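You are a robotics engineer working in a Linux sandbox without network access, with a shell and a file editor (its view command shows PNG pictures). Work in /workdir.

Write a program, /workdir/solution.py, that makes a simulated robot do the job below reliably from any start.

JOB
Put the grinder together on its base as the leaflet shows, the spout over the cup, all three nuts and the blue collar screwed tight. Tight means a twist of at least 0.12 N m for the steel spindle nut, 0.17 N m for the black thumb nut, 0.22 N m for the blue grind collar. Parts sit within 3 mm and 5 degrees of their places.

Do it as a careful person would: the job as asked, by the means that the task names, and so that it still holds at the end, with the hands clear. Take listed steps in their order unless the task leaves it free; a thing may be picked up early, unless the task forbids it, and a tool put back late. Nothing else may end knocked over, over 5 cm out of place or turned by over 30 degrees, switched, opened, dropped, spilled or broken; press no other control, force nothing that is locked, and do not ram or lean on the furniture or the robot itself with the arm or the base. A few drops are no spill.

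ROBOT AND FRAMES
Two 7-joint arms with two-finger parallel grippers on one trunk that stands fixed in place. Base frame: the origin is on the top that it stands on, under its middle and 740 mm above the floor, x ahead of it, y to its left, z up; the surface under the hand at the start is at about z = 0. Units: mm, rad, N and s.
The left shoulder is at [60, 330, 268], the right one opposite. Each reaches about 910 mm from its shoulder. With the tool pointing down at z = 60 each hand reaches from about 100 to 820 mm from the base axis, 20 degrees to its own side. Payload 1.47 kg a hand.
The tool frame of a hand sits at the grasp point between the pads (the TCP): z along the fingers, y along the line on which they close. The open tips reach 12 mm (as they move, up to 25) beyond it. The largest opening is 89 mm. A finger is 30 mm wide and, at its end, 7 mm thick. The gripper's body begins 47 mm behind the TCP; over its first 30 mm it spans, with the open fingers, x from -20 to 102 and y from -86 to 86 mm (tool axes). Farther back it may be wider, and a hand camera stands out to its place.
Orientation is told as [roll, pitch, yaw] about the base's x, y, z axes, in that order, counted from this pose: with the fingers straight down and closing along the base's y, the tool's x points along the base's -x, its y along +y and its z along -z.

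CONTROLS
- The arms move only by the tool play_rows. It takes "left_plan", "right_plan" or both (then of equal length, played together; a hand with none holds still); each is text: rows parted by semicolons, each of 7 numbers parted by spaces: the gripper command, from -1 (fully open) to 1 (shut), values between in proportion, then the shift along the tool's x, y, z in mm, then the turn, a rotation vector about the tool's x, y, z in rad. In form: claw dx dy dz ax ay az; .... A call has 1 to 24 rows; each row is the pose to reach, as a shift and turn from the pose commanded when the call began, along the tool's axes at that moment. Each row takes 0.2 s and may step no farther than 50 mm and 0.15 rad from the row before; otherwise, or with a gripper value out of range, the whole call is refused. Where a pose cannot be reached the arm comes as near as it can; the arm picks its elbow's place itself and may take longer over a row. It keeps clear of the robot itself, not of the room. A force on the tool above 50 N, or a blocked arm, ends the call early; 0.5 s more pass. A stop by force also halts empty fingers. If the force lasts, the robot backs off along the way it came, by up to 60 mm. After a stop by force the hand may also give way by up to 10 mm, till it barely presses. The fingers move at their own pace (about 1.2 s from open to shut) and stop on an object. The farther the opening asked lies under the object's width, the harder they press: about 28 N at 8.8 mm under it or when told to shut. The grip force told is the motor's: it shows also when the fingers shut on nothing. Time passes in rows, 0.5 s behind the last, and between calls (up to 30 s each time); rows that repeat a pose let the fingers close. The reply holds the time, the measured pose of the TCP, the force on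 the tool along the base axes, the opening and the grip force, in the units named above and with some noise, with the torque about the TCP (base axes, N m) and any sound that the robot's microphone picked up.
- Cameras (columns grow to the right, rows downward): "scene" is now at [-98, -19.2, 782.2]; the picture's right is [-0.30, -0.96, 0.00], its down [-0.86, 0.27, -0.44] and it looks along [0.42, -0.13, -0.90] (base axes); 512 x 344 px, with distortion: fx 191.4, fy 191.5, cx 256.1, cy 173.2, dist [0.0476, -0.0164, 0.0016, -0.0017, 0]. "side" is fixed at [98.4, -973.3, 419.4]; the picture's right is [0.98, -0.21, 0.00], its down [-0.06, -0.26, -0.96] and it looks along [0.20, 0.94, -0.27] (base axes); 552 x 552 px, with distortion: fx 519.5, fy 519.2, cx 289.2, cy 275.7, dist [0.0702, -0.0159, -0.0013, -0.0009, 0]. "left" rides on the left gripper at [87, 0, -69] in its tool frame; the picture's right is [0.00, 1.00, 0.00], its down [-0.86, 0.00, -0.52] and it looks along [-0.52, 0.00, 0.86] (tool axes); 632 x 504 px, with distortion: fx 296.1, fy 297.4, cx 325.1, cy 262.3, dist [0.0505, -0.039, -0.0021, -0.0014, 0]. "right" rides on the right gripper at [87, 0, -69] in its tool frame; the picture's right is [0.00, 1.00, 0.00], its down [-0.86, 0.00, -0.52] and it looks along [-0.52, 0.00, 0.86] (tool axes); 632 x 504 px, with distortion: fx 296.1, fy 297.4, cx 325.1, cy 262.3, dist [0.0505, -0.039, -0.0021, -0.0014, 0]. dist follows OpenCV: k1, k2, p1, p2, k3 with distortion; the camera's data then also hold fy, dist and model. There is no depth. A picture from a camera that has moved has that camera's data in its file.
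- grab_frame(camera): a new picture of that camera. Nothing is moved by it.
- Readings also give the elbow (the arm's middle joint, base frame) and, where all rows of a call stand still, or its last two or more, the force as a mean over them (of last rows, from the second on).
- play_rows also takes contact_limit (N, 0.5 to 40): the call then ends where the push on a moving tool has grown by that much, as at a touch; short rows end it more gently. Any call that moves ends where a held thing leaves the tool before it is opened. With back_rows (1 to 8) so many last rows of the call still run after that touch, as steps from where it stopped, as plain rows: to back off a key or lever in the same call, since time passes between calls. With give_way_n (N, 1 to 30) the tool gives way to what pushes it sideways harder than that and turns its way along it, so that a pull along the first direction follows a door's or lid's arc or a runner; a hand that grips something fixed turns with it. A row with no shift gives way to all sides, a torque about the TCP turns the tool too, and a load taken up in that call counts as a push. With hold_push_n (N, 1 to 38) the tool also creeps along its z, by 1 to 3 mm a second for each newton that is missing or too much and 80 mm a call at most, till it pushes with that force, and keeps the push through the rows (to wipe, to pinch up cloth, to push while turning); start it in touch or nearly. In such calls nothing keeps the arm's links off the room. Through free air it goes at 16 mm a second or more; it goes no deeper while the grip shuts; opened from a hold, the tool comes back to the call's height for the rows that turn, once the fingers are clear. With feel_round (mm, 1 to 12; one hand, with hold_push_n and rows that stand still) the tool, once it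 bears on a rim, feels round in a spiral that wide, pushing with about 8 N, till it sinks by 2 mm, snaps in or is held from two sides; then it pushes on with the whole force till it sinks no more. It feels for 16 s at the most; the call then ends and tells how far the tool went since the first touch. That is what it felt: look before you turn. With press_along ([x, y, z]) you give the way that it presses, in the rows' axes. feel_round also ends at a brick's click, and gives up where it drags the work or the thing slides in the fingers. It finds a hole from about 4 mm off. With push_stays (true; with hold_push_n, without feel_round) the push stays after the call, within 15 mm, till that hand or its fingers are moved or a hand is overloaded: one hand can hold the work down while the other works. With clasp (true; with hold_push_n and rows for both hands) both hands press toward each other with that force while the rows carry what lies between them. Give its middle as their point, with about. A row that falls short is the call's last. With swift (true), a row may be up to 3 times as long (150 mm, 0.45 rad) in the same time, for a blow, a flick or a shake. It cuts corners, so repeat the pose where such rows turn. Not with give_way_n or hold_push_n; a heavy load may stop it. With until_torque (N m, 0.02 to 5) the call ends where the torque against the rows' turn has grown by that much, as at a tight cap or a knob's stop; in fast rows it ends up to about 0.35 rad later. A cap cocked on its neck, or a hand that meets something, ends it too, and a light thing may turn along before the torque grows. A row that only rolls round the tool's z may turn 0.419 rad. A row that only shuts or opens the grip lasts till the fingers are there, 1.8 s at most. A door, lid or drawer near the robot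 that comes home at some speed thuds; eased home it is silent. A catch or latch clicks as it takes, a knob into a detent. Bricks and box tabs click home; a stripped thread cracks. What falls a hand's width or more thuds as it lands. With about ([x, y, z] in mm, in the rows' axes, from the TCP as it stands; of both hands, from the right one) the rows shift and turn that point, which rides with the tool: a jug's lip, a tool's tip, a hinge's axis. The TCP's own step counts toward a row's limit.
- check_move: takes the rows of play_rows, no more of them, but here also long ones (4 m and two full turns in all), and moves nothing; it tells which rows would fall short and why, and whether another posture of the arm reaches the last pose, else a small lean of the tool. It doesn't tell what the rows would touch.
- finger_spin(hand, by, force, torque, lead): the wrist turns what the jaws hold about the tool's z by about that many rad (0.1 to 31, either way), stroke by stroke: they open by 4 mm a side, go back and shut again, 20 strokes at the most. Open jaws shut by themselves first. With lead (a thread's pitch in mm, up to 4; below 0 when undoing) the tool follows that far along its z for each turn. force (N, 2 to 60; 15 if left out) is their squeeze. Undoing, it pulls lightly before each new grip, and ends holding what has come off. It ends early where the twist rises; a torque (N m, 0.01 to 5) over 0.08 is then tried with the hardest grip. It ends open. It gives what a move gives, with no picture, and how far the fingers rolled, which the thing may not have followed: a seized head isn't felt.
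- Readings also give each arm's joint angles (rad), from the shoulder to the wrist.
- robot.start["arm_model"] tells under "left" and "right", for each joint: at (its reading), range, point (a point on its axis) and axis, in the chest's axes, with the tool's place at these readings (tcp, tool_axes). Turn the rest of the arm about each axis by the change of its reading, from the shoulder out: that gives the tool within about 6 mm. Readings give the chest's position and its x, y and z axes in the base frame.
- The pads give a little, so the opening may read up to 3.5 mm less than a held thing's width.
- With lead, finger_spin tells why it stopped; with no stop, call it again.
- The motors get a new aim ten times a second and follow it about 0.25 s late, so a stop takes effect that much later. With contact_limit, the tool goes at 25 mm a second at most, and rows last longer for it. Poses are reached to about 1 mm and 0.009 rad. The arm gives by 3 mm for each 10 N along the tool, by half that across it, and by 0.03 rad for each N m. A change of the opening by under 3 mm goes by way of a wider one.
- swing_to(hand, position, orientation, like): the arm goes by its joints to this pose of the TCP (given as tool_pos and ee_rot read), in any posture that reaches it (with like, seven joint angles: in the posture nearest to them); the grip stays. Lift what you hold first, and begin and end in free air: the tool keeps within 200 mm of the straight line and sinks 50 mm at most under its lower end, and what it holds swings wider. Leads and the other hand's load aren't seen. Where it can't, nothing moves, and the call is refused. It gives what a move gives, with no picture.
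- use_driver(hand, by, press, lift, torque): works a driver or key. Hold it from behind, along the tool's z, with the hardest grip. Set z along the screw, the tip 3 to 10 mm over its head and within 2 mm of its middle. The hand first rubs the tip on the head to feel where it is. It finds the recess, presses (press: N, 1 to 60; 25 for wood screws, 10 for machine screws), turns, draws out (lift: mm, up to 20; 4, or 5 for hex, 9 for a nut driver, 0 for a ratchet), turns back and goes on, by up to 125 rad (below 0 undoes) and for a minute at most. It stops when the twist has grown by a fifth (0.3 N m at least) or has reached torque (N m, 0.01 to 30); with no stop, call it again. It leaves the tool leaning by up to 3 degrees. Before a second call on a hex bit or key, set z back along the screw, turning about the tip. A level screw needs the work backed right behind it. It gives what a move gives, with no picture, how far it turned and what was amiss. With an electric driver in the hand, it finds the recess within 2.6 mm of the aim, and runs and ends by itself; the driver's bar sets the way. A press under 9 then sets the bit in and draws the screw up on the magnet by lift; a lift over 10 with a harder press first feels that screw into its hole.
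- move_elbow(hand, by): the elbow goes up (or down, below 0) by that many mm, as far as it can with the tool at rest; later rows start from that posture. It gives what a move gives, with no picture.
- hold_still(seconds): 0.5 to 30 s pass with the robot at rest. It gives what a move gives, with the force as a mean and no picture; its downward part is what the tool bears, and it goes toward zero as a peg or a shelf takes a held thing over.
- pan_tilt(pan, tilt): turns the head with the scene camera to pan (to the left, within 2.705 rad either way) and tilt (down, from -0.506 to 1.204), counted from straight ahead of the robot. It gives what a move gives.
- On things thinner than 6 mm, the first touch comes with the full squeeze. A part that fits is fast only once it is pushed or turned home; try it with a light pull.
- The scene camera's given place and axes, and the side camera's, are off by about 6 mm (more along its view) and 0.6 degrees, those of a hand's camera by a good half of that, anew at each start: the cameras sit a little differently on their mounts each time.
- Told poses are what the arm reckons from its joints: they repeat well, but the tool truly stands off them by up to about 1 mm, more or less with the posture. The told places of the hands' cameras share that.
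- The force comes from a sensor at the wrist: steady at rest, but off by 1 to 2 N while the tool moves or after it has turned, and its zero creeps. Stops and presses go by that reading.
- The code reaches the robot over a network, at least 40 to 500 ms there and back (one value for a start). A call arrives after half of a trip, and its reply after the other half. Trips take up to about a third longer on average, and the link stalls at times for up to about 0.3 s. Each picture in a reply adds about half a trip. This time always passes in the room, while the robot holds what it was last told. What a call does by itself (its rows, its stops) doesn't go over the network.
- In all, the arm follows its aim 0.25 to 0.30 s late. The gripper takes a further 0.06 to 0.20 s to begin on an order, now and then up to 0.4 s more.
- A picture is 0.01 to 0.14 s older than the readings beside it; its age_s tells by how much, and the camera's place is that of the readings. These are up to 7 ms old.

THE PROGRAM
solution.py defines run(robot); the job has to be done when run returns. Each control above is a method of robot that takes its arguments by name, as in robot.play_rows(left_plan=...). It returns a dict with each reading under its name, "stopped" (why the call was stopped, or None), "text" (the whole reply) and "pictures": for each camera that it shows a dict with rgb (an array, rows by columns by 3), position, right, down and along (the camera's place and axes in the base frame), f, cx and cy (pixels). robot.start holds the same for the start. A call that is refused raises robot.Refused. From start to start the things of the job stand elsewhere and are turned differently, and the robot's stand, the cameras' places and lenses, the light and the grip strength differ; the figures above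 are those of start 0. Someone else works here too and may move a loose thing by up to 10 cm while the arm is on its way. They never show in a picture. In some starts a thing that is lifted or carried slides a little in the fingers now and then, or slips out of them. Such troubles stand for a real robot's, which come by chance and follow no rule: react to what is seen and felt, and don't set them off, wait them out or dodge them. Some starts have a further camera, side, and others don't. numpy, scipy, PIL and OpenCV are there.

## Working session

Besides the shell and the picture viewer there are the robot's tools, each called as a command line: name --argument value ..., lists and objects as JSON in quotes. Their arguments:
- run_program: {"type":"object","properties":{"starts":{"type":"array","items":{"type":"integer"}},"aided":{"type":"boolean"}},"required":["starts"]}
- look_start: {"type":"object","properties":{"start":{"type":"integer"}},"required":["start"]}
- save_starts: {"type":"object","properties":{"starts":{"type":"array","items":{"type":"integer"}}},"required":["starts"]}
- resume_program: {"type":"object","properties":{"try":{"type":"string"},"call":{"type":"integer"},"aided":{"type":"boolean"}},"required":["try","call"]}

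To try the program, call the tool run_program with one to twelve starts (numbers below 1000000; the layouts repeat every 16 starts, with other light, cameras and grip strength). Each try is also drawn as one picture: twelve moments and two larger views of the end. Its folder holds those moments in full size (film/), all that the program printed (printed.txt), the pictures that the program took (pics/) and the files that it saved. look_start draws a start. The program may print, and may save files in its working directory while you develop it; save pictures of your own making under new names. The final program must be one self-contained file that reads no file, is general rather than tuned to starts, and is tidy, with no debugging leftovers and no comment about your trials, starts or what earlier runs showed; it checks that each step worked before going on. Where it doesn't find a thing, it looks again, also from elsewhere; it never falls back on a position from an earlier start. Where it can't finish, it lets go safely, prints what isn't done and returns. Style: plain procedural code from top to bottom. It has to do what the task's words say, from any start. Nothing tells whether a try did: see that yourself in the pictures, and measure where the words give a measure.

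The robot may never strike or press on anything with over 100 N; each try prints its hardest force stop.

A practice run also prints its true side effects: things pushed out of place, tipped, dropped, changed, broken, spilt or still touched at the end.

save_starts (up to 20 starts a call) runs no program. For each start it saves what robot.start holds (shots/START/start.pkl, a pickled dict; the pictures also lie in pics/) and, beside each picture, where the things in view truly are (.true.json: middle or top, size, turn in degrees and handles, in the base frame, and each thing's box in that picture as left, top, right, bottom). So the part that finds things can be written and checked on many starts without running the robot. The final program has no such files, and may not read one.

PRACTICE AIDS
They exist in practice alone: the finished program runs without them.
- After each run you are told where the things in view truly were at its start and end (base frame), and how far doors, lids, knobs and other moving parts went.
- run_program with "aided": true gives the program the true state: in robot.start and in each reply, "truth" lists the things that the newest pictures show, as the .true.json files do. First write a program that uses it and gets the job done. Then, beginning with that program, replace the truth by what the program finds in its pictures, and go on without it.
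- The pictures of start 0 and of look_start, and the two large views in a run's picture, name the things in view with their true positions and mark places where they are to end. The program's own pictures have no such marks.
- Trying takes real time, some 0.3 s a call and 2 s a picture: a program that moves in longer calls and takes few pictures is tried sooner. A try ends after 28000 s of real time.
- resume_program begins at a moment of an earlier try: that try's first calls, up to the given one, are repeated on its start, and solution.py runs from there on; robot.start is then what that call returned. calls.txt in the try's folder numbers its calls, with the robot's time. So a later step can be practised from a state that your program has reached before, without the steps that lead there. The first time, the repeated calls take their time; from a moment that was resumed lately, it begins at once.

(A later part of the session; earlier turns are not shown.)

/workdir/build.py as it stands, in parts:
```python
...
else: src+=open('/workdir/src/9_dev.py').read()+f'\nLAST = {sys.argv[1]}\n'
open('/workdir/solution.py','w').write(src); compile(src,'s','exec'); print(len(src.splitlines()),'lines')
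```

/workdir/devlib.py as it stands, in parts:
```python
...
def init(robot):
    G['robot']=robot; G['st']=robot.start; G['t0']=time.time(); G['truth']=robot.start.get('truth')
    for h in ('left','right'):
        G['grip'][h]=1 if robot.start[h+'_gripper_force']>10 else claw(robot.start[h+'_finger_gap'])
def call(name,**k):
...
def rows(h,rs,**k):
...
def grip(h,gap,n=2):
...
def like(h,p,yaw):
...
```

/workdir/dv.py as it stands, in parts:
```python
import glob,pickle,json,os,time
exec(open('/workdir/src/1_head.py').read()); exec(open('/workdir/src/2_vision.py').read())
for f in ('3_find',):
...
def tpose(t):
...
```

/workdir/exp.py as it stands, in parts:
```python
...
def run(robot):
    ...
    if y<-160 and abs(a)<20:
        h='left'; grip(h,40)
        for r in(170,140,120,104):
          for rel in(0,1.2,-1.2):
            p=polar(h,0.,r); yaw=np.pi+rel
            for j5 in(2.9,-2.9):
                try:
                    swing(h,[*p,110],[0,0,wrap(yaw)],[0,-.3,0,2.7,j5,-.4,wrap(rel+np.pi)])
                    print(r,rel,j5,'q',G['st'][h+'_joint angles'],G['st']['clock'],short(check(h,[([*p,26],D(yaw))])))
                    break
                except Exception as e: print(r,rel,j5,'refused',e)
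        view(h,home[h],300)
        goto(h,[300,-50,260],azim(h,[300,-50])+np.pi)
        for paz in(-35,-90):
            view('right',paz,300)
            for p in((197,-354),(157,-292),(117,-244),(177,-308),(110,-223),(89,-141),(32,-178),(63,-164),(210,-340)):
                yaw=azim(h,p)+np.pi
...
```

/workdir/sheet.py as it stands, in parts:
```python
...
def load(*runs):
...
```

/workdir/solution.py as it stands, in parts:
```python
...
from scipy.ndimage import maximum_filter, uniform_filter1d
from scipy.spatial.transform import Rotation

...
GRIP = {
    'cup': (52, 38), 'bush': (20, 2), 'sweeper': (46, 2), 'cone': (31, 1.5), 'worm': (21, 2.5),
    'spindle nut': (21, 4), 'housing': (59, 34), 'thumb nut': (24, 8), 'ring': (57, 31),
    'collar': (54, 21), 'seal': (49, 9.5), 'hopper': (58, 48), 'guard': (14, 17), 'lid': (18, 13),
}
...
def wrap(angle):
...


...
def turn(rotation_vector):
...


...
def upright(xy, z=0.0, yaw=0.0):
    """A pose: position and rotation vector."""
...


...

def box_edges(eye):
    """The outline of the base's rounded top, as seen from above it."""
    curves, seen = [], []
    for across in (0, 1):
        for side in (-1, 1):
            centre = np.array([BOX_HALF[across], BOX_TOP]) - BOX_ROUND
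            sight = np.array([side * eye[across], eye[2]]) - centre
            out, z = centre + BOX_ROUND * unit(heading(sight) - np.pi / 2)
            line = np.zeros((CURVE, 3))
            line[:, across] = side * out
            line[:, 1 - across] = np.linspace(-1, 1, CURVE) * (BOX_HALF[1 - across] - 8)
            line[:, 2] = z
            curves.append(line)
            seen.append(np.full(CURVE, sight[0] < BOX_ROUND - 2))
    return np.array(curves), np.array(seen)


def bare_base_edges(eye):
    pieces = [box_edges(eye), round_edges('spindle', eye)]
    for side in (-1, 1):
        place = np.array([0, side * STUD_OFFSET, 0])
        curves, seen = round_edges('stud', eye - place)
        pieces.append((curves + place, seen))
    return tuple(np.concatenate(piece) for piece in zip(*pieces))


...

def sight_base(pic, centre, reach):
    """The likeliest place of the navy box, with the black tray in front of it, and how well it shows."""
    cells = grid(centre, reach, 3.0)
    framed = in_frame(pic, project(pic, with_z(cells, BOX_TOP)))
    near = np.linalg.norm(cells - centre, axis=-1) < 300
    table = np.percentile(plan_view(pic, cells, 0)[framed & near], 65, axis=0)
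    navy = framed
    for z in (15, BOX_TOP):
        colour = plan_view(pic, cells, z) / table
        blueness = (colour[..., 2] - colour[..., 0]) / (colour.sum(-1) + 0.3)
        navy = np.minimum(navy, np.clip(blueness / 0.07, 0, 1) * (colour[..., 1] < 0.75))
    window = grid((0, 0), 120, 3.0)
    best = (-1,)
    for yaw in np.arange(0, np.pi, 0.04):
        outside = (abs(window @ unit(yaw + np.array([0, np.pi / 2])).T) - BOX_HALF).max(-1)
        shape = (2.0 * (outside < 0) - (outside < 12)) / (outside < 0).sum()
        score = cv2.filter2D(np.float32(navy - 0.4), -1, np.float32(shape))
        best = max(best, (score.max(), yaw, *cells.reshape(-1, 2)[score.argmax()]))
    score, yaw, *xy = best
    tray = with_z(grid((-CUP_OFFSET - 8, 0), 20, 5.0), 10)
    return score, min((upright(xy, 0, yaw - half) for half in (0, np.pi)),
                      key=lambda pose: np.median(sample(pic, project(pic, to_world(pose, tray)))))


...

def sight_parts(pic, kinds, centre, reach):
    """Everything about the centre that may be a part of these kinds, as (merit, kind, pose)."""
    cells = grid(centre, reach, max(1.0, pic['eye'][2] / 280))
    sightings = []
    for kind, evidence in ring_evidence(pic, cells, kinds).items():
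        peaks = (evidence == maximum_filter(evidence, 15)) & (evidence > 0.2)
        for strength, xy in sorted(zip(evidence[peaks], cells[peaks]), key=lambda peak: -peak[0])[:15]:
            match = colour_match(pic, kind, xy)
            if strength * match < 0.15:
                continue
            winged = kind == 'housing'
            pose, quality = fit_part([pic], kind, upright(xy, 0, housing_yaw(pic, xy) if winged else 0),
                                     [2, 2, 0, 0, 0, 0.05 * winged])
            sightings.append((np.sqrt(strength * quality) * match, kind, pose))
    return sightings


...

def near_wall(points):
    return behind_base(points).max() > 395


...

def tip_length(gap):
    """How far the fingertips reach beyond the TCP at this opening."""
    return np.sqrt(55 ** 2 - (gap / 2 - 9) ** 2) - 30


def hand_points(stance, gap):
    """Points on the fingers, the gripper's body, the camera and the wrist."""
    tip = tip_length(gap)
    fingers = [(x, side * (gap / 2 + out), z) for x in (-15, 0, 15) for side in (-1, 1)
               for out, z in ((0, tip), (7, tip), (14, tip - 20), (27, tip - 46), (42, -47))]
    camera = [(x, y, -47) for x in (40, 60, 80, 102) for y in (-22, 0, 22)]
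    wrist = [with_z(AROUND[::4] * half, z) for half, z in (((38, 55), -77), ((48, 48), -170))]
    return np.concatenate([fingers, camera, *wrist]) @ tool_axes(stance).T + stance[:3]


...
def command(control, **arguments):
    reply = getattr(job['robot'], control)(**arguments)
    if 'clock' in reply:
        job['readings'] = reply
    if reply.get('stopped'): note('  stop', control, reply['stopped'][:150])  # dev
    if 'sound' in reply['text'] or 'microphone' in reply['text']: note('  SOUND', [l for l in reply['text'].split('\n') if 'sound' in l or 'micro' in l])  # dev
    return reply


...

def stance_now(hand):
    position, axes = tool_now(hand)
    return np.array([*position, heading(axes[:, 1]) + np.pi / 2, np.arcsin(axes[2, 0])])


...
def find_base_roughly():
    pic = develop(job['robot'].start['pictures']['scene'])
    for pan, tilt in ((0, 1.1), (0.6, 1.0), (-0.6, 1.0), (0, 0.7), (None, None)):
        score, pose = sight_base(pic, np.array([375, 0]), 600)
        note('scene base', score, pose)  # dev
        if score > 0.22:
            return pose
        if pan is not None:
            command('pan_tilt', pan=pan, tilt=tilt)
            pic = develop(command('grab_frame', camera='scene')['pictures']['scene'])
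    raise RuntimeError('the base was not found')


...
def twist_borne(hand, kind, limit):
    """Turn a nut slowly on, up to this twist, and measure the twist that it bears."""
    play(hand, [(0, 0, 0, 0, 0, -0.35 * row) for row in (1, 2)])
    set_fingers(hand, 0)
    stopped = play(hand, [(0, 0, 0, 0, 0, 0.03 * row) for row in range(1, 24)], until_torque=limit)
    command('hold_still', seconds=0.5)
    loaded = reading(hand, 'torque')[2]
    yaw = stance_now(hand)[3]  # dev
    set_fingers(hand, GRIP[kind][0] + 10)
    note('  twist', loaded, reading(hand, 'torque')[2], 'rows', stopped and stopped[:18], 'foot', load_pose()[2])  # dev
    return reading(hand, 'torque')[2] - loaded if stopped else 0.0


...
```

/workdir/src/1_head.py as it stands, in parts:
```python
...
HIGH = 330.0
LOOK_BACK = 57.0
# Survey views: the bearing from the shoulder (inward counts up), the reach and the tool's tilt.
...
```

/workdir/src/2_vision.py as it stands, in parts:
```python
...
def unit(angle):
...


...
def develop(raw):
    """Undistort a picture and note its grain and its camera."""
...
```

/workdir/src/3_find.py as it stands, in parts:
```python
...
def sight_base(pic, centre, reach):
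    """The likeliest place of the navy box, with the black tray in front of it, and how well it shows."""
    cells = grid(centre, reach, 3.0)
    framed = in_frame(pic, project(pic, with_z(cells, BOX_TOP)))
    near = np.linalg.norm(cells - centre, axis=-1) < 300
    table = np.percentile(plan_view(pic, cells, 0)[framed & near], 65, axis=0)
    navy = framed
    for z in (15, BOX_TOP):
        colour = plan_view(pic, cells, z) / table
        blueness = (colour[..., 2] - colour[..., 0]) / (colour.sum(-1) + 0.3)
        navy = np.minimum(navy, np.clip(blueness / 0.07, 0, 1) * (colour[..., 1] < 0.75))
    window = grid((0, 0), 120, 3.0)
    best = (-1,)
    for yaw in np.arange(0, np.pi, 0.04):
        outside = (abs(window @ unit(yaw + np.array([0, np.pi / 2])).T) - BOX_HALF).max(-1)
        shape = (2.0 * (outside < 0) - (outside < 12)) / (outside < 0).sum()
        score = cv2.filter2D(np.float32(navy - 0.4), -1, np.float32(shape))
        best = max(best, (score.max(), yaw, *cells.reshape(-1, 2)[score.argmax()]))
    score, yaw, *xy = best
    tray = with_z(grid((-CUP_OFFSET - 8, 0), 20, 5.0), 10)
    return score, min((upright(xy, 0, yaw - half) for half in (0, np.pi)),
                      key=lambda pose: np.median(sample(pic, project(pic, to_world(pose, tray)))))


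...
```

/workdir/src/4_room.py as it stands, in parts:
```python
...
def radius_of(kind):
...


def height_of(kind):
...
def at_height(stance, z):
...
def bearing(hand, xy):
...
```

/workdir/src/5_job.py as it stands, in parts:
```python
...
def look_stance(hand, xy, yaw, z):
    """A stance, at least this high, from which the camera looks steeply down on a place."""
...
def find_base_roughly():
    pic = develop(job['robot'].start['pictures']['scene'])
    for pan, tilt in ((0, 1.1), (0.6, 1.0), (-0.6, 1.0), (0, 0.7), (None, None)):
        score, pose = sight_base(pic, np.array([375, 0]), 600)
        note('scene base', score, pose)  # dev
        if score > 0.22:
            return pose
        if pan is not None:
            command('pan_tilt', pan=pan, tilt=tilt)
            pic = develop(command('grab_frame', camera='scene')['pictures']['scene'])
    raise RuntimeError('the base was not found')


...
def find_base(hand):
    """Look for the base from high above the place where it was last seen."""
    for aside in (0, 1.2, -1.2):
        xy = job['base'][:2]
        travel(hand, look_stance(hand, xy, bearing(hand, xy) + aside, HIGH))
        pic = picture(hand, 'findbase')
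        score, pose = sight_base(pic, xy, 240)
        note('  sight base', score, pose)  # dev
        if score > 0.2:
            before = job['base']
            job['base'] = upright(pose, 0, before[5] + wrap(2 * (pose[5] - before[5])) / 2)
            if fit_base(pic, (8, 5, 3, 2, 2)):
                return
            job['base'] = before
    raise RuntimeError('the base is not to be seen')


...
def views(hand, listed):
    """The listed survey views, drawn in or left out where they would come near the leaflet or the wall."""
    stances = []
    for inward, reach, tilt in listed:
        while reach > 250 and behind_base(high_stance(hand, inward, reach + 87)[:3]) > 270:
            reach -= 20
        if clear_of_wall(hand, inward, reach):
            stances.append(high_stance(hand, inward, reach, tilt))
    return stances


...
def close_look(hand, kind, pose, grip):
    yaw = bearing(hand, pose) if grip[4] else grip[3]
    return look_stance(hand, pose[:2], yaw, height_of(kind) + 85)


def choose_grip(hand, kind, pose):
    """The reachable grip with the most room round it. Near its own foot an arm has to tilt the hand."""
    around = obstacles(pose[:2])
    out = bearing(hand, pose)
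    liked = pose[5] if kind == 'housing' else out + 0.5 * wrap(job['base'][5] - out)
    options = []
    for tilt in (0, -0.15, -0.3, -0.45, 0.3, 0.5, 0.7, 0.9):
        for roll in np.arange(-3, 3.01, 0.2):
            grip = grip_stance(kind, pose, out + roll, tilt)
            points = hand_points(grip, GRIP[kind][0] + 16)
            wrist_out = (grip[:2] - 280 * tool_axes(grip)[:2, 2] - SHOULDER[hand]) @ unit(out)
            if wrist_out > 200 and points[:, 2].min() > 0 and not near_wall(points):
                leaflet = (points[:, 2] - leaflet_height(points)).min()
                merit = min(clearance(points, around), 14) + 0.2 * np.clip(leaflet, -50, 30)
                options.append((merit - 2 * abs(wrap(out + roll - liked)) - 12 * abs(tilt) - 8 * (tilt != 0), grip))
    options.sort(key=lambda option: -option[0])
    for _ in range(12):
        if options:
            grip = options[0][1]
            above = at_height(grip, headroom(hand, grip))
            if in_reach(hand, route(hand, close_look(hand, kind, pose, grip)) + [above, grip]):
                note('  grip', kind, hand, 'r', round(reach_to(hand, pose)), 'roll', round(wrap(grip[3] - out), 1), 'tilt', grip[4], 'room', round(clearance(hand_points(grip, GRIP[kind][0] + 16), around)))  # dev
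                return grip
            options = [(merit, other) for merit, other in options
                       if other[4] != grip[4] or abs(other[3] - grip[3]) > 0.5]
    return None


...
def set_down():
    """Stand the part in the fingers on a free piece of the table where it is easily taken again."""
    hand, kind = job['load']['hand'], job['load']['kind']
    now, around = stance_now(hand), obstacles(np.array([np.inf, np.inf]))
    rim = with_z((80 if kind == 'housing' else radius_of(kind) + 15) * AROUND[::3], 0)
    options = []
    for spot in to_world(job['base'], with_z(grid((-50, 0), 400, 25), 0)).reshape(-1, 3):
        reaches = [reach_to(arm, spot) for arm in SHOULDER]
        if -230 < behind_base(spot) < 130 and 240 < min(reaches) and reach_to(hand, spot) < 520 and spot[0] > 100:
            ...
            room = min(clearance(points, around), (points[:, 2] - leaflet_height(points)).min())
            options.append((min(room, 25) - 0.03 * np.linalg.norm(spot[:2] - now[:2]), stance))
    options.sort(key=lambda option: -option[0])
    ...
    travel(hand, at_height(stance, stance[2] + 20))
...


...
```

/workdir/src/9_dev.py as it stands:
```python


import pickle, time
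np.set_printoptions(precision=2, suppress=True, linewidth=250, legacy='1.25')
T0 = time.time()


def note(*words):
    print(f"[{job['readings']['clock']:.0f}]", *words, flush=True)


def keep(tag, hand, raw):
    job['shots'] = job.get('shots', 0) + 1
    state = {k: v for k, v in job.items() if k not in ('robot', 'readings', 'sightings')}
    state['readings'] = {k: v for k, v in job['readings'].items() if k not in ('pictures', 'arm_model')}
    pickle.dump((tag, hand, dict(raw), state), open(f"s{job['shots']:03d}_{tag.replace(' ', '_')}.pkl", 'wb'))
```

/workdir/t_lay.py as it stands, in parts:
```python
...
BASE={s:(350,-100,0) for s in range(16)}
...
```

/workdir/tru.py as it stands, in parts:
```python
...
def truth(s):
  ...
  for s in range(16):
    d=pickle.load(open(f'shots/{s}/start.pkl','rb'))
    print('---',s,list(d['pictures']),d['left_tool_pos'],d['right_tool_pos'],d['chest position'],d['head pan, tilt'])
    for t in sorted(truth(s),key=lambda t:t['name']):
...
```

```bash
cd /workdir && cat > mock.py <<'E'
import sys,os,pickle,time,numpy as np
from tru import truth
src=open('solution.py').read()
def trial(s,verbose):
    g={}; exec(src,g); globals().update({k:g[k] for k in('unit','upright','wrap','turn','Rotation','GRIP','tip_length')})
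    import dv,t_lay
    d=pickle.load(open(f'shots/{s}/start.pkl','rb')); x,y,a=t_lay.BASE[s%16]; base=upright((x,y),0,np.radians(a))
    parts=[[dv.KIND[t['name']],dv.tpose(t)] for t in truth(s) if t['name'] in dv.KIND]
    class R:
        Refused=type('Refused',(Exception,),{}); start=d
        def __init__(S): S.st={k:v for k,v in d.items() if k!='pictures'}; S.st['text']=''; S.held=None; S.pics=0
        def pose(S,h): return np.array(S.st[h+'_tool_pos'],float),Rotation.from_euler('xyz',S.st[h+'_ee_rot']).as_matrix()*(-1,1,-1)
        def put(S,h,p,A,j7=None):
            o=g['stance_now'](h); S.st[h+'_tool_pos']=p; S.st[h+'_ee_rot']=Rotation.from_matrix(A*(-1,1,-1)).as_euler('xyz'); g['job']['readings']=S.st; n=g['stance_now'](h)
            q=list(S.st[h+'_joint angles']); q[6]=j7 if j7 is not None else q[6]-g['INWARD'][h]*wrap(n[3]-g['bearing'](h,n)-o[3]+g['bearing'](h,o)); S.st[h+'_joint angles']=q
            if abs(q[6])>3.2: print('   J7',q[6])
            if g['near_wall'](g['hand_points'](n,60)): print('   WALL',n)
        def play_rows(S,**k):
            h='left' if 'left_plan' in k else 'right'; rows=np.array([[float(v) for v in r.split()] for r in k[h+'_plan'].split(';')]); p,A=S.pose(h); assert len(rows)<=24
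            st=np.diff(np.r_[np.zeros((1,7)),rows],axis=0); assert np.linalg.norm(st[:,1:4],axis=1).max()<50
            last=np.eye(3)
            for r in rows:
                assert Rotation.from_matrix(last.T@turn(r[4:])).magnitude()<(.15 if rows[:,1:6].any() else .419); last=turn(r[4:]); S.put(h,p+A@r[1:4],A@last)
            gap=(1-rows[-1,0])*44.4; p,A=S.pose(h); S.st['clock']+=.2*len(rows)+.7; S.st['stopped']='torque' if 'until_torque' in k else None
            if gap<1 and not S.held:
                c=min(parts,key=lambda c:np.linalg.norm(c[1][:3]-p)); S.held=(c,(c[1][:3]-p)@A,h,c[1][5]-g['stance_now'](h)[3])
            if S.held and S.held[2]==h:
                S.held[0][1]=upright(p+A@S.held[1],(p+A@S.held[1])[2],S.held[3]+g['stance_now'](h)[3])
                if gap>1: S.held=None
                else: gap=GRIP[S.held[0][0]][0]
            S.st[h+'_finger_gap']=gap; S.st[h+'_torque']=[0,0,-.3*('until_torque' in k)]; return dict(S.st)
        def hold_still(S,**k): return dict(S.st)
        def finger_spin(S,**k): S.held=None; return dict(S.st,stopped='x')
        def check_move(S,**k): return dict(text='ok')
        def swing_to(S,hand,position,orientation,like):
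            S.put(hand,np.array(position),Rotation.from_euler('xyz',orientation).as_matrix()*(-1,1,-1),like[6]); S.st[hand+'_joint angles']=like; S.st['clock']+=3; return dict(S.st)
        def grab_frame(S,camera):
            p,A=S.pose(camera); S.pics+=1
            return dict(text='',pictures={camera:dict(d['pictures'][camera],position=p+A@[87,0,-69],right=A[:,1],down=A@[-.856,0,-.517],along=A@[-.517,0,.856])})
    real=g['sight_base']; g['sight_base']=lambda pic,c,r: real(pic,c,r) if r==600 else (1,base)
    g['fit']=lambda pics,m,start,*a:(np.r_[base,start[6:]] if m in(g['box_edges'],g['bare_base_edges']) else start,.8)
    g['sight_parts']=lambda pic,kinds,c,r:[(.7,k,p*[1,1,0,1,1,1]) for k,p in parts if k in kinds and p[2]<5]
    g['keep']=lambda*a:0; log=[]; g['note']=lambda*w:(log.append(w),verbose and print(f"[{g['job']['readings']['clock']:.0f}]",*w)); r=R(); t=time.time(); g['run'](r)
    print(s,'clock',round(r.st['clock']),'pics',r.pics,'cpu',round(time.time()-t,1),'base',[(w[1].round(2),((w[2]-base)*[1,1,1,1,1,57.3])[[0,1,5]].round()) for w in log if w[0]=='scene base'],'stock',[len(w[1]) for w in log if w[0]=='stock'])
    print('    ',[(w[1],w[4],w[6],w[8],w[10]) for w in log if w[0]=='  grip' and (w[8] or w[10]<12)])
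for s in sys.argv[2:]: trial(int(s),int(sys.argv[1]))
E
python3 build.py 15 && python3 mock.py 1 0 2>&1 | head -70
```

```text
1225 lines
[0] scene base 0.43455964 [-183.     57.      0.      0.      0.     -2.02]
[8]   sight base 1 [ 350. -100.    0.    0.    0.    0.]
[8]   base [  0.     0.   180.01] 0.8
[26] calibrated right [ 350. -100.    0.    0.    0.    0.    0.    0.    0.    0.    0.    0.] 0.8
[45]   sight base 1 [ 350. -100.    0.    0.    0.    0.]
[45]   base [0. 0. 0.] 0.8
[60] calibrated left [ 350. -100.    0.    0.    0.    0.    0.    0.    0.    0.    0.    0.] 0.8
[74] stock [('lid', [32.0, -178.0], 0.7), ('cone', [190.0, -183.0], 0.7), ('hopper', [226.0, -349.0], 0.7), ('thumb nut', [126.0, -168.0], 0.7), ('bush', [524.0, -392.0], 0.7), ('sweeper', [323.0, -269.0], 0.7), ('worm', [316.0, -359.0], 0.7), ('spindle nut', [383.0, -266.0], 0.7), ('collar', [471.0, -83.0], 0.7), ('cup', [239.0, 116.0], 0.7), ('housing', [408.0, 92.0], 0.7), ('ring', [302.0, 196.0], 0.7), ('seal', [141.0, -52.0], 0.7), ('guard', [163.0, 180.0], 0.7), ('thumb nut', [271.0, 277.0], 0.7)]
[74] STEP cup
[74]   grip cup left r 279 roll 0.4 tilt 0.0 room 24
[78]   close [(0.7, 'cup', [0.0, 0.0])]
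[82]   low [ 0.   -0.   60.31] dz 0.0 shift [0. 0. 0.] 0.8
[83]   shut 52.0 shift [0. 0. 0.] 0.8
[89]   base [0. 0. 0.] 0.8
[89]   held 52.0 slid [0. 0. 0.] 0.8
[92]   above [-0.  0.] 0.0008966773815623163
[93]   insert 0 [-0.   0.  -1.5] [0. 0. 0.]
[96]   base [0. 0. 0.] 0.8
[96]   placed [0. 0.] 0.8
[96] STEP bush
[104]   grip bush right r 468 roll -1.4 tilt 0.0 room 129
[107]   close [(0.7, 'bush', [0.0, 0.0])]
[110]   low [-0.   -0.   26.99] dz 0.0 shift [0. 0. 0.] 0.8
[111]   shut 20.0 shift [0. 0. 0.] 0.8
[115]   base [0. 0. 0.] 0.8
[115]   held 20.0 slid [0. 0. 0.] 0.8
[117]   above [-0. -0.] -0.002274985522823325
[120]   insert 0 [-0.  -0.  -1.5] [0. 0. 0.]
[123]   base [0. 0. 0.] 0.8
[123]   placed [0. 0.] 0.8
[123] STEP sweeper
[123]   grip sweeper right r 270 roll -1.0 tilt 0.0 room 16
[125]   close [(0.7, 'sweeper', [0.0, 0.0])]
[129]   low [ 0.   -0.   25.19] dz -0.0 shift [0. 0. 0.] 0.8
[130]   shut 46.0 shift [0. 0. 0.] 0.8
[132]   base [0. 0. 0.] 0.8
[132]   held 46.0 slid [0. 0. 0.] 0.8
[134]   above [-0. -0.] -0.002274985522823325
[137]   insert 0 [-0.  -0.  -1.5] [0. 0. 0.]
[140]   base [0. 0. 0.] 0.8
[140]   placed [0. 0.] 0.8
[140] STEP cone
[140]   grip cone right r 196 roll -1.2 tilt -0.15 room 17
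[142]   close [(0.7, 'cone', [0.0, 0.0])]
[147]   low [ 9.43  0.   27.48] dz 0.0 shift [0. 0. 0.] 0.8
[148]   shut 31.0 shift [0. 0. 0.] 0.8
[153]   set down [175.    50.    -1.     0.     0.     0.41] 31.0
[161]   grip cone left r 303 roll 0.6 tilt 0.0 room 34
[165]   close [(0.7, 'cone', [0.0, -0.0])]
[169]   low [-0.   -0.   26.61] dz 0.0 shift [0. 0. 0.] 0.8
[170]   shut 31.0 shift [0. 0. 0.] 0.8
[173]   base [0. 0. 0.] 0.8
[173]   held 31.0 slid [0. 0. 0.] 0.8
[174]   above [ 0. -0.] 0.001317716742285091
[177]   insert 0 [ 0.  -0.  -1.5] [0. 0. 0.]
[180]   base [0. 0. 0.] 0.8
[180]   placed [0. 0.] 0.8
[180] STEP worm
[186]   grip worm right r 258 roll 0.0 tilt 0.0 room 36
[189]   close [(0.7, 'worm', [0.0, 0.0])]
[193]   low [ 0.   -0.   27.48] dz 0.0 shift [0. 0. 0.] 0.8
[194]   shut 21.0 shift [0. 0. 0.] 0.8
[197]   base [0. 0. 0.] 0.8
[197]   held 21.0 slid [0. 0. 0.] 0.8
[198]   above [-0. -0.] -0.0009182392415344686
[200]   insert 0 [-0.  -0.  -1.5] [0. 0. 0.]
[203]   base [0. 0. 0.] 0.8
[203]   placed [0. 0.] 0.8
[203] STEP spindle nut
[203]   grip spindle nut right r 329 roll 0.0 tilt 0.0 room 18
```

```bash
cd /workdir && python3 - <<'E'
s=open('src/3_find.py').read()
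s=s.replace("""        shape = (2.0 * (outside < 0) - (outside < 12)) / (outside < 0).sum()
        score = cv2.filter2D(np.float32(navy - 0.4), -1, np.float32(shape))
""","""        inside, border = outside < 0, (outside > 0) & (outside < 18)
        score = cv2.filter2D(np.float32(navy), -1, np.float32(inside / inside.sum() - border / border.sum()))
        score *= cells[..., 0] > 130
""")
open('src/3_find.py','w').write(s)
s=open('src/5_job.py').read()
s=s.replace("wrist_out > 200","wrist_out > 188").replace("min(room, 25) - 0.03","min(room, 18) - 0.03").replace("score > 0.22","score > 0.45").replace("score > 0.2:","score > 0.3:")
open('src/5_job.py','w').write(s)
E
python3 - <<'E'
import os; os.chdir('/workdir')
from dv import *
from t_lay import BASE
for s in sorted(int(x) for x in os.listdir('shots')):
    d=pickle.load(open(f'shots/{s}/start.pkl','rb')); x,y,a=BASE[s%16]; out=[]
    for c,cen,r in(('scene',(375,0),600),('right',(x+40,y),240)):
        try: sc,p=sight_base(develop(d['pictures'][c]),np.array(cen),r); out+=[round(float(sc),2),np.round([p[0]-x,p[1]-y,np.degrees(wrap(p[5]-np.radians(a)))])]
        except Exception as e: out.append(repr(e)[:30])
    print(s,out)
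E
python3 build.py 15 && python3 mock.py 0 0 1 2 3 4 5 6 7 8 9 10 11 12 13 14 15 2>&1 | grep -v "bears\|put together"
```

```text
0 [0.58, array([13., -2.,  0.]), 0.63, array([13., -3.,  2.])]
1 [0.67, array([-8., -5.,  0.]), 0.7, array([ 1., -3., -1.])]
2 [0.55, array([-2.,  6.,  0.]), 0.65, array([ 1., -3.,  0.])]
3 [0.62, array([-2.,  1.,  0.]), 0.61, array([-2., -3.,  0.])]
4 [0.59, array([ 7., -9., -1.]), 0.67, array([-2., -6.,  1.])]
5 [0.65, array([-2.,  1.,  2.]), 0.7, array([ 1., -9.,  0.])]
6 [0.65, array([-5.,  1.,  0.]), 0.73, array([-2., -9., -1.])]
7 [0.65, array([-23.,   1.,  -1.]), 0.68, array([-2., -6.,  0.])]
8 [0.66, array([ 1., -5., -1.]), 0.74, array([-2., -6.,  0.])]
9 [0.62, array([-8.,  9., -1.]), 0.68, array([-2., -3.,  0.])]
10 [0.66, array([-11.,   3.,  -1.]), 0.69, array([-2.,  6.,  0.])]
11 [0.6, array([-8.,  8., -1.]), 0.69, array([ 1.,  3., -1.])]
12 [0.64, array([ 6., -1.,  0.]), 0.75, array([-2., -6.,  0.])]
13 [0.66, array([-8.,  4.,  2.]), 0.71, array([ 1., -3.,  0.])]
14 [0.63, array([-17.,  -4.,  -1.]), 0.69, array([-5., -6.,  0.])]
15 [0.67, array([-23.,  -5.,  -1.]), 0.7, array([4., 0., 0.])]
18 [0.52, array([-14.,  -3.,   0.]), 0.66, array([4., 0., 0.])]
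30 [0.64, array([19., -7.,  0.]), 0.67, array([-5.,  0.,  0.])]
46 [0.6, array([-2., 11.,  0.]), 0.65, array([-2.,  3.,  0.])]
1226 lines
stopped: the thumb nut could not be made out; not done: thumb nut, thumb nut, ring, collar, seal, hopper, guard, lid
0 clock 272 pics 73 cpu 3.7 base [(0.58, array([13., -2.,  0.]))] stock [15]
     [('thumb nut', 175, -0.6, -0.15, 26), ('thumb nut', 175, -0.6, -0.15, 26), ('thumb nut', 175, -0.6, -0.15, 26), ('thumb nut', 175, -0.6, -0.15, 26), ('thumb nut', 175, -0.6, -0.15, 26), ('thumb nut', 175, -0.6, -0.15, 26), ('thumb nut', 175, -0.6, -0.15, 26), ('thumb nut', 175, -0.6, -0.15, 26), ('thumb nut', 175, -0.6, -0.15, 26), ('thumb nut', 175, -0.6, -0.15, 26)]
stopped: the sweeper could not be made out; not done: sweeper, cone, worm, spindle nut, housing, thumb nut, thumb nut, ring, collar, seal, hopper, guard, lid
1 clock 163 pics 48 cpu 2.8 base [(0.67, array([-8., -5.,  0.]))] stock [15]
     [('sweeper', 155, -0.2, -0.15, 20), ('sweeper', 155, -0.2, -0.15, 20), ('sweeper', 155, -0.2, -0.15, 20), ('sweeper', 155, -0.2, -0.15, 20), ('sweeper', 155, -0.2, -0.15, 20), ('sweeper', 155, -0.2, -0.15, 20), ('sweeper', 155, -0.2, -0.15, 20), ('sweeper', 155, -0.2, -0.15, 20), ('sweeper', 155, -0.2, -0.15, 20), ('sweeper', 155, -0.2, -0.15, 20)]
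stopped: the lid could not be made out; not done: lid
2 clock 445 pics 114 cpu 5.2 base [(0.55, array([-2.,  6.,  0.]))] stock [14]
     [('lid', 151, 0.2, -0.3, 62), ('lid', 151, 0.2, -0.3, 62), ('lid', 151, 0.2, -0.3, 62), ('lid', 151, 0.2, -0.3, 62), ('lid', 151, 0.2, -0.3, 62), ('lid', 151, 0.2, -0.3, 62), ('lid', 151, 0.2, -0.3, 62), ('lid', 151, 0.2, -0.3, 62), ('lid', 151, 0.2, -0.3, 62), ('lid', 151, 0.2, -0.3, 62)]
stopped: the bush could not be made out; not done: bush, sweeper, cone, worm, spindle nut, housing, thumb nut, thumb nut, ring, collar, seal, hopper, guard, lid
3 clock 141 pics 43 cpu 2.6 base [(0.62, array([-2.,  1.,  0.]))] stock [15]
     [('bush', 105, 0.0, -0.45, 9), ('bush', 105, 0.0, -0.45, 9), ('bush', 105, 0.0, -0.45, 9), ('bush', 105, 0.0, -0.45, 9), ('bush', 105, 0.0, -0.45, 9), ('bush', 105, 0.0, -0.45, 9), ('bush', 105, 0.0, -0.45, 9), ('bush', 105, 0.0, -0.45, 9), ('bush', 105, 0.0, -0.45, 9), ('bush', 105, 0.0, -0.45, 9)]
stopped: the bush could not be made out; not done: bush, sweeper, cone, worm, spindle nut, housing, thumb nut, thumb nut, ring, collar, seal, hopper, guard, lid
4 clock 139 pics 42 cpu 2.9 base [(0.59, array([ 7., -9., -1.]))] stock [15]
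     [('bush', 146, -0.2, -0.3, 18), ('bush', 146, -0.2, -0.3, 18), ('bush', 146, -0.2, -0.3, 18), ('bush', 146, -0.2, -0.3, 18), ('bush', 146, -0.2, -0.3, 18), ('bush', 146, -0.2, -0.3, 18), ('bush', 146, -0.2, -0.3, 18), ('bush', 146, -0.2, -0.3, 18), ('bush', 146, -0.2, -0.3, 18), ('bush', 146, -0.2, -0.3, 18)]
stopped: the sweeper could not be made out; not done: sweeper, cone, worm, spindle nut, housing, thumb nut, thumb nut, ring, collar, seal, hopper, guard, lid
5 clock 165 pics 48 cpu 2.8 base [(0.65, array([-2.,  1.,  2.]))] stock [15]
     [('sweeper', 119, 0.0, -0.3, 39), ('sweeper', 119, 0.0, -0.3, 39), ('sweeper', 119, 0.0, -0.3, 39), ('sweeper', 119, 0.0, -0.3, 39), ('sweeper', 119, 0.0, -0.3, 39), ('sweeper', 119, 0.0, -0.3, 39), ('sweeper', 119, 0.0, -0.3, 39), ('sweeper', 119, 0.0, -0.3, 39), ('sweeper', 119, 0.0, -0.3, 39), ('sweeper', 119, 0.0, -0.3, 39)]
stopped: the bush could not be made out; not done: bush, sweeper, cone, worm, spindle nut, housing, thumb nut, thumb nut, ring, collar, seal, hopper, guard, lid
6 clock 143 pics 43 cpu 2.6 base [(0.65, array([-5.,  1.,  0.]))] stock [15]
     [('bush', 158, 0.0, -0.15, 28), ('bush', 158, 0.0, -0.15, 28), ('bush', 158, 0.0, -0.15, 28), ('bush', 158, 0.0, -0.15, 28), ('bush', 158, 0.0, -0.15, 28), ('bush', 158, 0.0, -0.15, 28), ('bush', 158, 0.0, -0.15, 28), ('bush', 158, 0.0, -0.15, 28), ('bush', 158, 0.0, -0.15, 28), ('bush', 158, 0.0, -0.15, 28)]
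stopped: the cup could not be made out; not done: cup, bush, sweeper, cone, worm, spindle nut, housing, thumb nut, thumb nut, ring, collar, seal, hopper, guard, lid
7 clock 113 pics 38 cpu 2.4 base [(0.65, array([-23.,   1.,  -1.]))] stock [15]
     [('cup', 183, 0.0, -0.15, 44), ('cup', 183, 0.0, -0.15, 44), ('cup', 183, 0.0, -0.15, 44), ('cup', 183, 0.0, -0.15, 44), ('cup', 183, 0.0, -0.15, 44), ('cup', 183, 0.0, -0.15, 44), ('cup', 183, 0.0, -0.15, 44), ('cup', 183, 0.0, -0.15, 44), ('cup', 183, 0.0, -0.15, 44), ('cup', 183, 0.0, -0.15, 44)]
8 clock 420 pics 93 cpu 4.4 base [(0.66, array([ 1., -5., -1.]))] stock [15]
     []
stopped: the cup could not be made out; not done: cup, bush, sweeper, cone, worm, spindle nut, housing, thumb nut, thumb nut, ring, collar, seal, hopper, guard, lid
9 clock 111 pics 38 cpu 2.4 base [(0.62, array([-8.,  9., -1.]))] stock [15]
     [('cup', 162, 0.0, -0.15, 30), ('cup', 162, 0.0, -0.15, 30), ('cup', 162, 0.0, -0.15, 30), ('cup', 162, 0.0, -0.15, 30), ('cup', 162, 0.0, -0.15, 30), ('cup', 162, 0.0, -0.15, 30), ('cup', 162, 0.0, -0.15, 30), ('cup', 162, 0.0, -0.15, 30), ('cup', 162, 0.0, -0.15, 30), ('cup', 162, 0.0, -0.15, 30)]
stopped: the cup could not be made out; not done: cup, bush, sweeper, cone, worm, spindle nut, housing, thumb nut, thumb nut, ring, collar, seal, hopper, guard, lid
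10 clock 109 pics 38 cpu 2.3 base [(0.66, array([-11.,   3.,  -1.]))] stock [15]
     [('cup', 160, -0.2, -0.15, 30), ('cup', 160, -0.2, -0.15, 30), ('cup', 160, -0.2, -0.15, 30), ('cup', 160, -0.2, -0.15, 30), ('cup', 160, -0.2, -0.15, 30), ('cup', 160, -0.2, -0.15, 30), ('cup', 160, -0.2, -0.15, 30), ('cup', 160, -0.2, -0.15, 30), ('cup', 160, -0.2, -0.15, 30), ('cup', 160, -0.2, -0.15, 30)]
stopped: the hopper could not be made out; not done: hopper, guard, lid
11 clock 398 pics 98 cpu 4.3 base [(0.6, array([-8.,  8., -1.]))] stock [15]
     [('hopper', 176, 0.4, -0.15, 77), ('hopper', 176, 0.4, -0.15, 77), ('hopper', 176, 0.4, -0.15, 77), ('hopper', 176, 0.4, -0.15, 77), ('hopper', 176, 0.4, -0.15, 77), ('hopper', 176, 0.4, -0.15, 77), ('hopper', 176, 0.4, -0.15, 77), ('hopper', 176, 0.4, -0.15, 77), ('hopper', 176, 0.4, -0.15, 77), ('hopper', 176, 0.4, -0.15, 77)]
stopped: the spindle nut could not be made out; not done: spindle nut, housing, thumb nut, thumb nut, ring, collar, seal, hopper, guard, lid
12 clock 226 pics 63 cpu 3.0 base [(0.64, array([ 6., -1.,  0.]))] stock [15]
     [('spindle nut', 125, 0.0, -0.3, 13), ('spindle nut', 125, 0.0, -0.3, 13), ('spindle nut', 125, 0.0, -0.3, 13), ('spindle nut', 125, 0.0, -0.3, 13), ('spindle nut', 125, 0.0, -0.3, 13), ('spindle nut', 125, 0.0, -0.3, 13), ('spindle nut', 125, 0.0, -0.3, 13), ('spindle nut', 125, 0.0, -0.3, 13), ('spindle nut', 125, 0.0, -0.3, 13), ('spindle nut', 125, 0.0, -0.3, 13)]
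stopped: the ring could not be made out; not done: ring, collar, seal, hopper, guard, lid
13 clock 326 pics 83 cpu 3.7 base [(0.66, array([-8.,  4.,  2.]))] stock [15]
     [('ring', 154, 0.2, -0.15, 65), ('ring', 154, 0.2, -0.15, 65), ('ring', 154, 0.2, -0.15, 65), ('ring', 154, 0.2, -0.15, 65), ('ring', 154, 0.2, -0.15, 65), ('ring', 154, 0.2, -0.15, 65), ('ring', 154, 0.2, -0.15, 65), ('ring', 154, 0.2, -0.15, 65), ('ring', 154, 0.2, -0.15, 65), ('ring', 154, 0.2, -0.15, 65)]
stopped: the bush could not be made out; not done: bush, sweeper, cone, worm, spindle nut, housing, thumb nut, thumb nut, ring, collar, seal, hopper, guard, lid
14 clock 255 pics 62 cpu 3.5 base [(0.63, array([-17.,  -4.,  -1.]))] stock [14]
     [('bush', 73, 0.2, -0.45, 1), ('bush', 73, 0.2, -0.45, 1), ('bush', 73, 0.2, -0.45, 1), ('bush', 73, 0.2, -0.45, 1), ('bush', 73, 0.2, -0.45, 1), ('bush', 73, 0.2, -0.45, 1), ('bush', 73, 0.2, -0.45, 1), ('bush', 73, 0.2, -0.45, 1), ('bush', 73, 0.2, -0.45, 1), ('bush', 73, 0.2, -0.45, 1)]
stopped: the bush could not be made out; not done: bush, sweeper, cone, worm, spindle nut, housing, thumb nut, thumb nut, ring, collar, seal, hopper, guard, lid
15 clock 147 pics 43 cpu 2.8 base [(0.67, array([-23.,  -5.,  -1.]))] stock [15]
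     [('bush', 150, -0.2, -0.3, 18), ('bush', 150, -0.2, -0.3, 18), ('bush', 150, -0.2, -0.3, 18), ('bush', 150, -0.2, -0.3, 18), ('bush', 150, -0.2, -0.3, 18), ('bush', 150, -0.2, -0.3, 18), ('bush', 150, -0.2, -0.3, 18), ('bush', 150, -0.2, -0.3, 18), ('bush', 150, -0.2, -0.3, 18), ('bush', 150, -0.2, -0.3, 18)]
```

```bash
cd /workdir && python3 - <<'E'
s=open('src/5_job.py').read()
s=s.replace("""    yaw = bearing(hand, pose) if grip[4] else grip[3]
    return look_stance(hand, pose[:2], yaw, height_of(kind) + 85)
""","""    \"\"\"A look from over the part, higher where the arm cannot come in over it, to keep it clear of the fingers.\"\"\"
    stance = look_stance(hand, pose[:2], bearing(hand, pose) if grip[4] else grip[3], height_of(kind) + 85)
    aside = np.linalg.norm(stance[:2] + CAMERA_OUT * unit(stance[3]) - pose[:2]) + radius_of(kind)
    return at_height(stance, max(stance[2], height_of(kind) + 1.5 * aside - 60))
""").replace("reach + 87","reach + CAMERA_OUT")
open('src/5_job.py','w').write(s)
s=open('src/1_head.py').read()
s=s.replace("LOOK_BACK = 57.0","CAMERA_OUT = 87.0\nLOOK_BACK = 57.0")
open('src/1_head.py','w').write(s)
E
python3 build.py 15 && python3 mock.py 0 0 1 2 3 4 5 6 7 8 9 10 11 12 13 14 15 2>&1 | grep -v "bears\|put together" | cut -c1-250 | sed 's/base.*stock//'
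```

```text
1229 lines
0 clock 464 pics 105 cpu 5.6  [15]
     [('thumb nut', 175, -0.6, -0.15, 26), ('hopper', 167, 0.0, -0.15, 86), ('guard', 182, 0.4, -0.15, 89), ('lid', 155, -0.4, -0.15, 50)]
1 clock 436 pics 102 cpu 5.1  [15]
     [('sweeper', 155, -0.2, -0.15, 20), ('worm', 139, 0.0, -0.3, 36), ('spindle nut', 118, -0.4, -0.3, 13)]
2 clock 429 pics 102 cpu 5.0  [14]
     [('lid', 151, 0.2, -0.3, 62)]
3 clock 447 pics 102 cpu 5.3  [15]
     [('bush', 105, 0.0, -0.45, 9), ('ring', 180, 0.6, -0.15, 20), ('seal', 125, 0.2, -0.3, 20)]
4 clock 431 pics 101 cpu 5.1  [15]
     [('bush', 146, -0.2, -0.3, 18), ('cone', 135, 0.2, -0.3, 19), ('thumb nut', 185, 0.0, -0.15, 35)]
5 clock 456 pics 102 cpu 5.6  [15]
     [('sweeper', 119, 0.0, -0.3, 39), ('thumb nut', 170, 0.0, -0.15, 85), ('guard', 161, 0.6, -0.15, 63)]
6 clock 464 pics 105 cpu 5.6  [15]
     [('bush', 158, 0.0, -0.15, 28), ('sweeper', 166, -0.4, -0.15, 22), ('worm', 104, -0.2, -0.45, 18), ('ring', 131, 0.2, -0.3, 44)]
7 clock 488 pics 102 cpu 5.9  [15]
     [('cup', 183, 0.0, -0.15, 44), ('thumb nut', 175, 0.2, -0.15, 24), ('lid', 145, 0.4, -0.3, 52)]
8 clock 420 pics 93 cpu 4.9  [15]
     []
9 clock 415 pics 96 cpu 4.7  [15]
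     [('cup', 162, 0.0, -0.15, 30)]
10 clock 444 pics 102 cpu 5.3  [15]
     [('cup', 160, -0.2, -0.15, 30), ('cone', 166, -0.8, -0.15, 28), ('thumb nut', 123, 0.0, -0.3, 39)]
11 clock 434 pics 96 cpu 4.9  [15]
     [('hopper', 176, 0.4, -0.15, 77)]
12 clock 465 pics 102 cpu 5.1  [15]
     [('spindle nut', 125, 0.0, -0.3, 13), ('guard', 114, 0.4, -0.3, 23), ('lid', 172, 0.4, -0.15, 78)]
13 clock 438 pics 99 cpu 5.8  [15]
     [('ring', 154, 0.2, -0.15, 65), ('hopper', 137, 0.4, -0.3, 44)]
14 clock 489 pics 113 cpu 6.0  [14]
     [('bush', 73, 0.2, -0.45, 1), ('bush', 73, 0.2, -0.45, 1), ('worm', 103, -0.2, -0.45, 15), ('spindle nut', 186, -0.6, -0.15, 46)]
15 clock 475 pics 102 cpu 5.1  [15]
     [('bush', 150, -0.2, -0.3, 18), ('worm', 180, 2.4, 0.3, 21), ('lid', 176, -0.4, -0.15, 14)]
```

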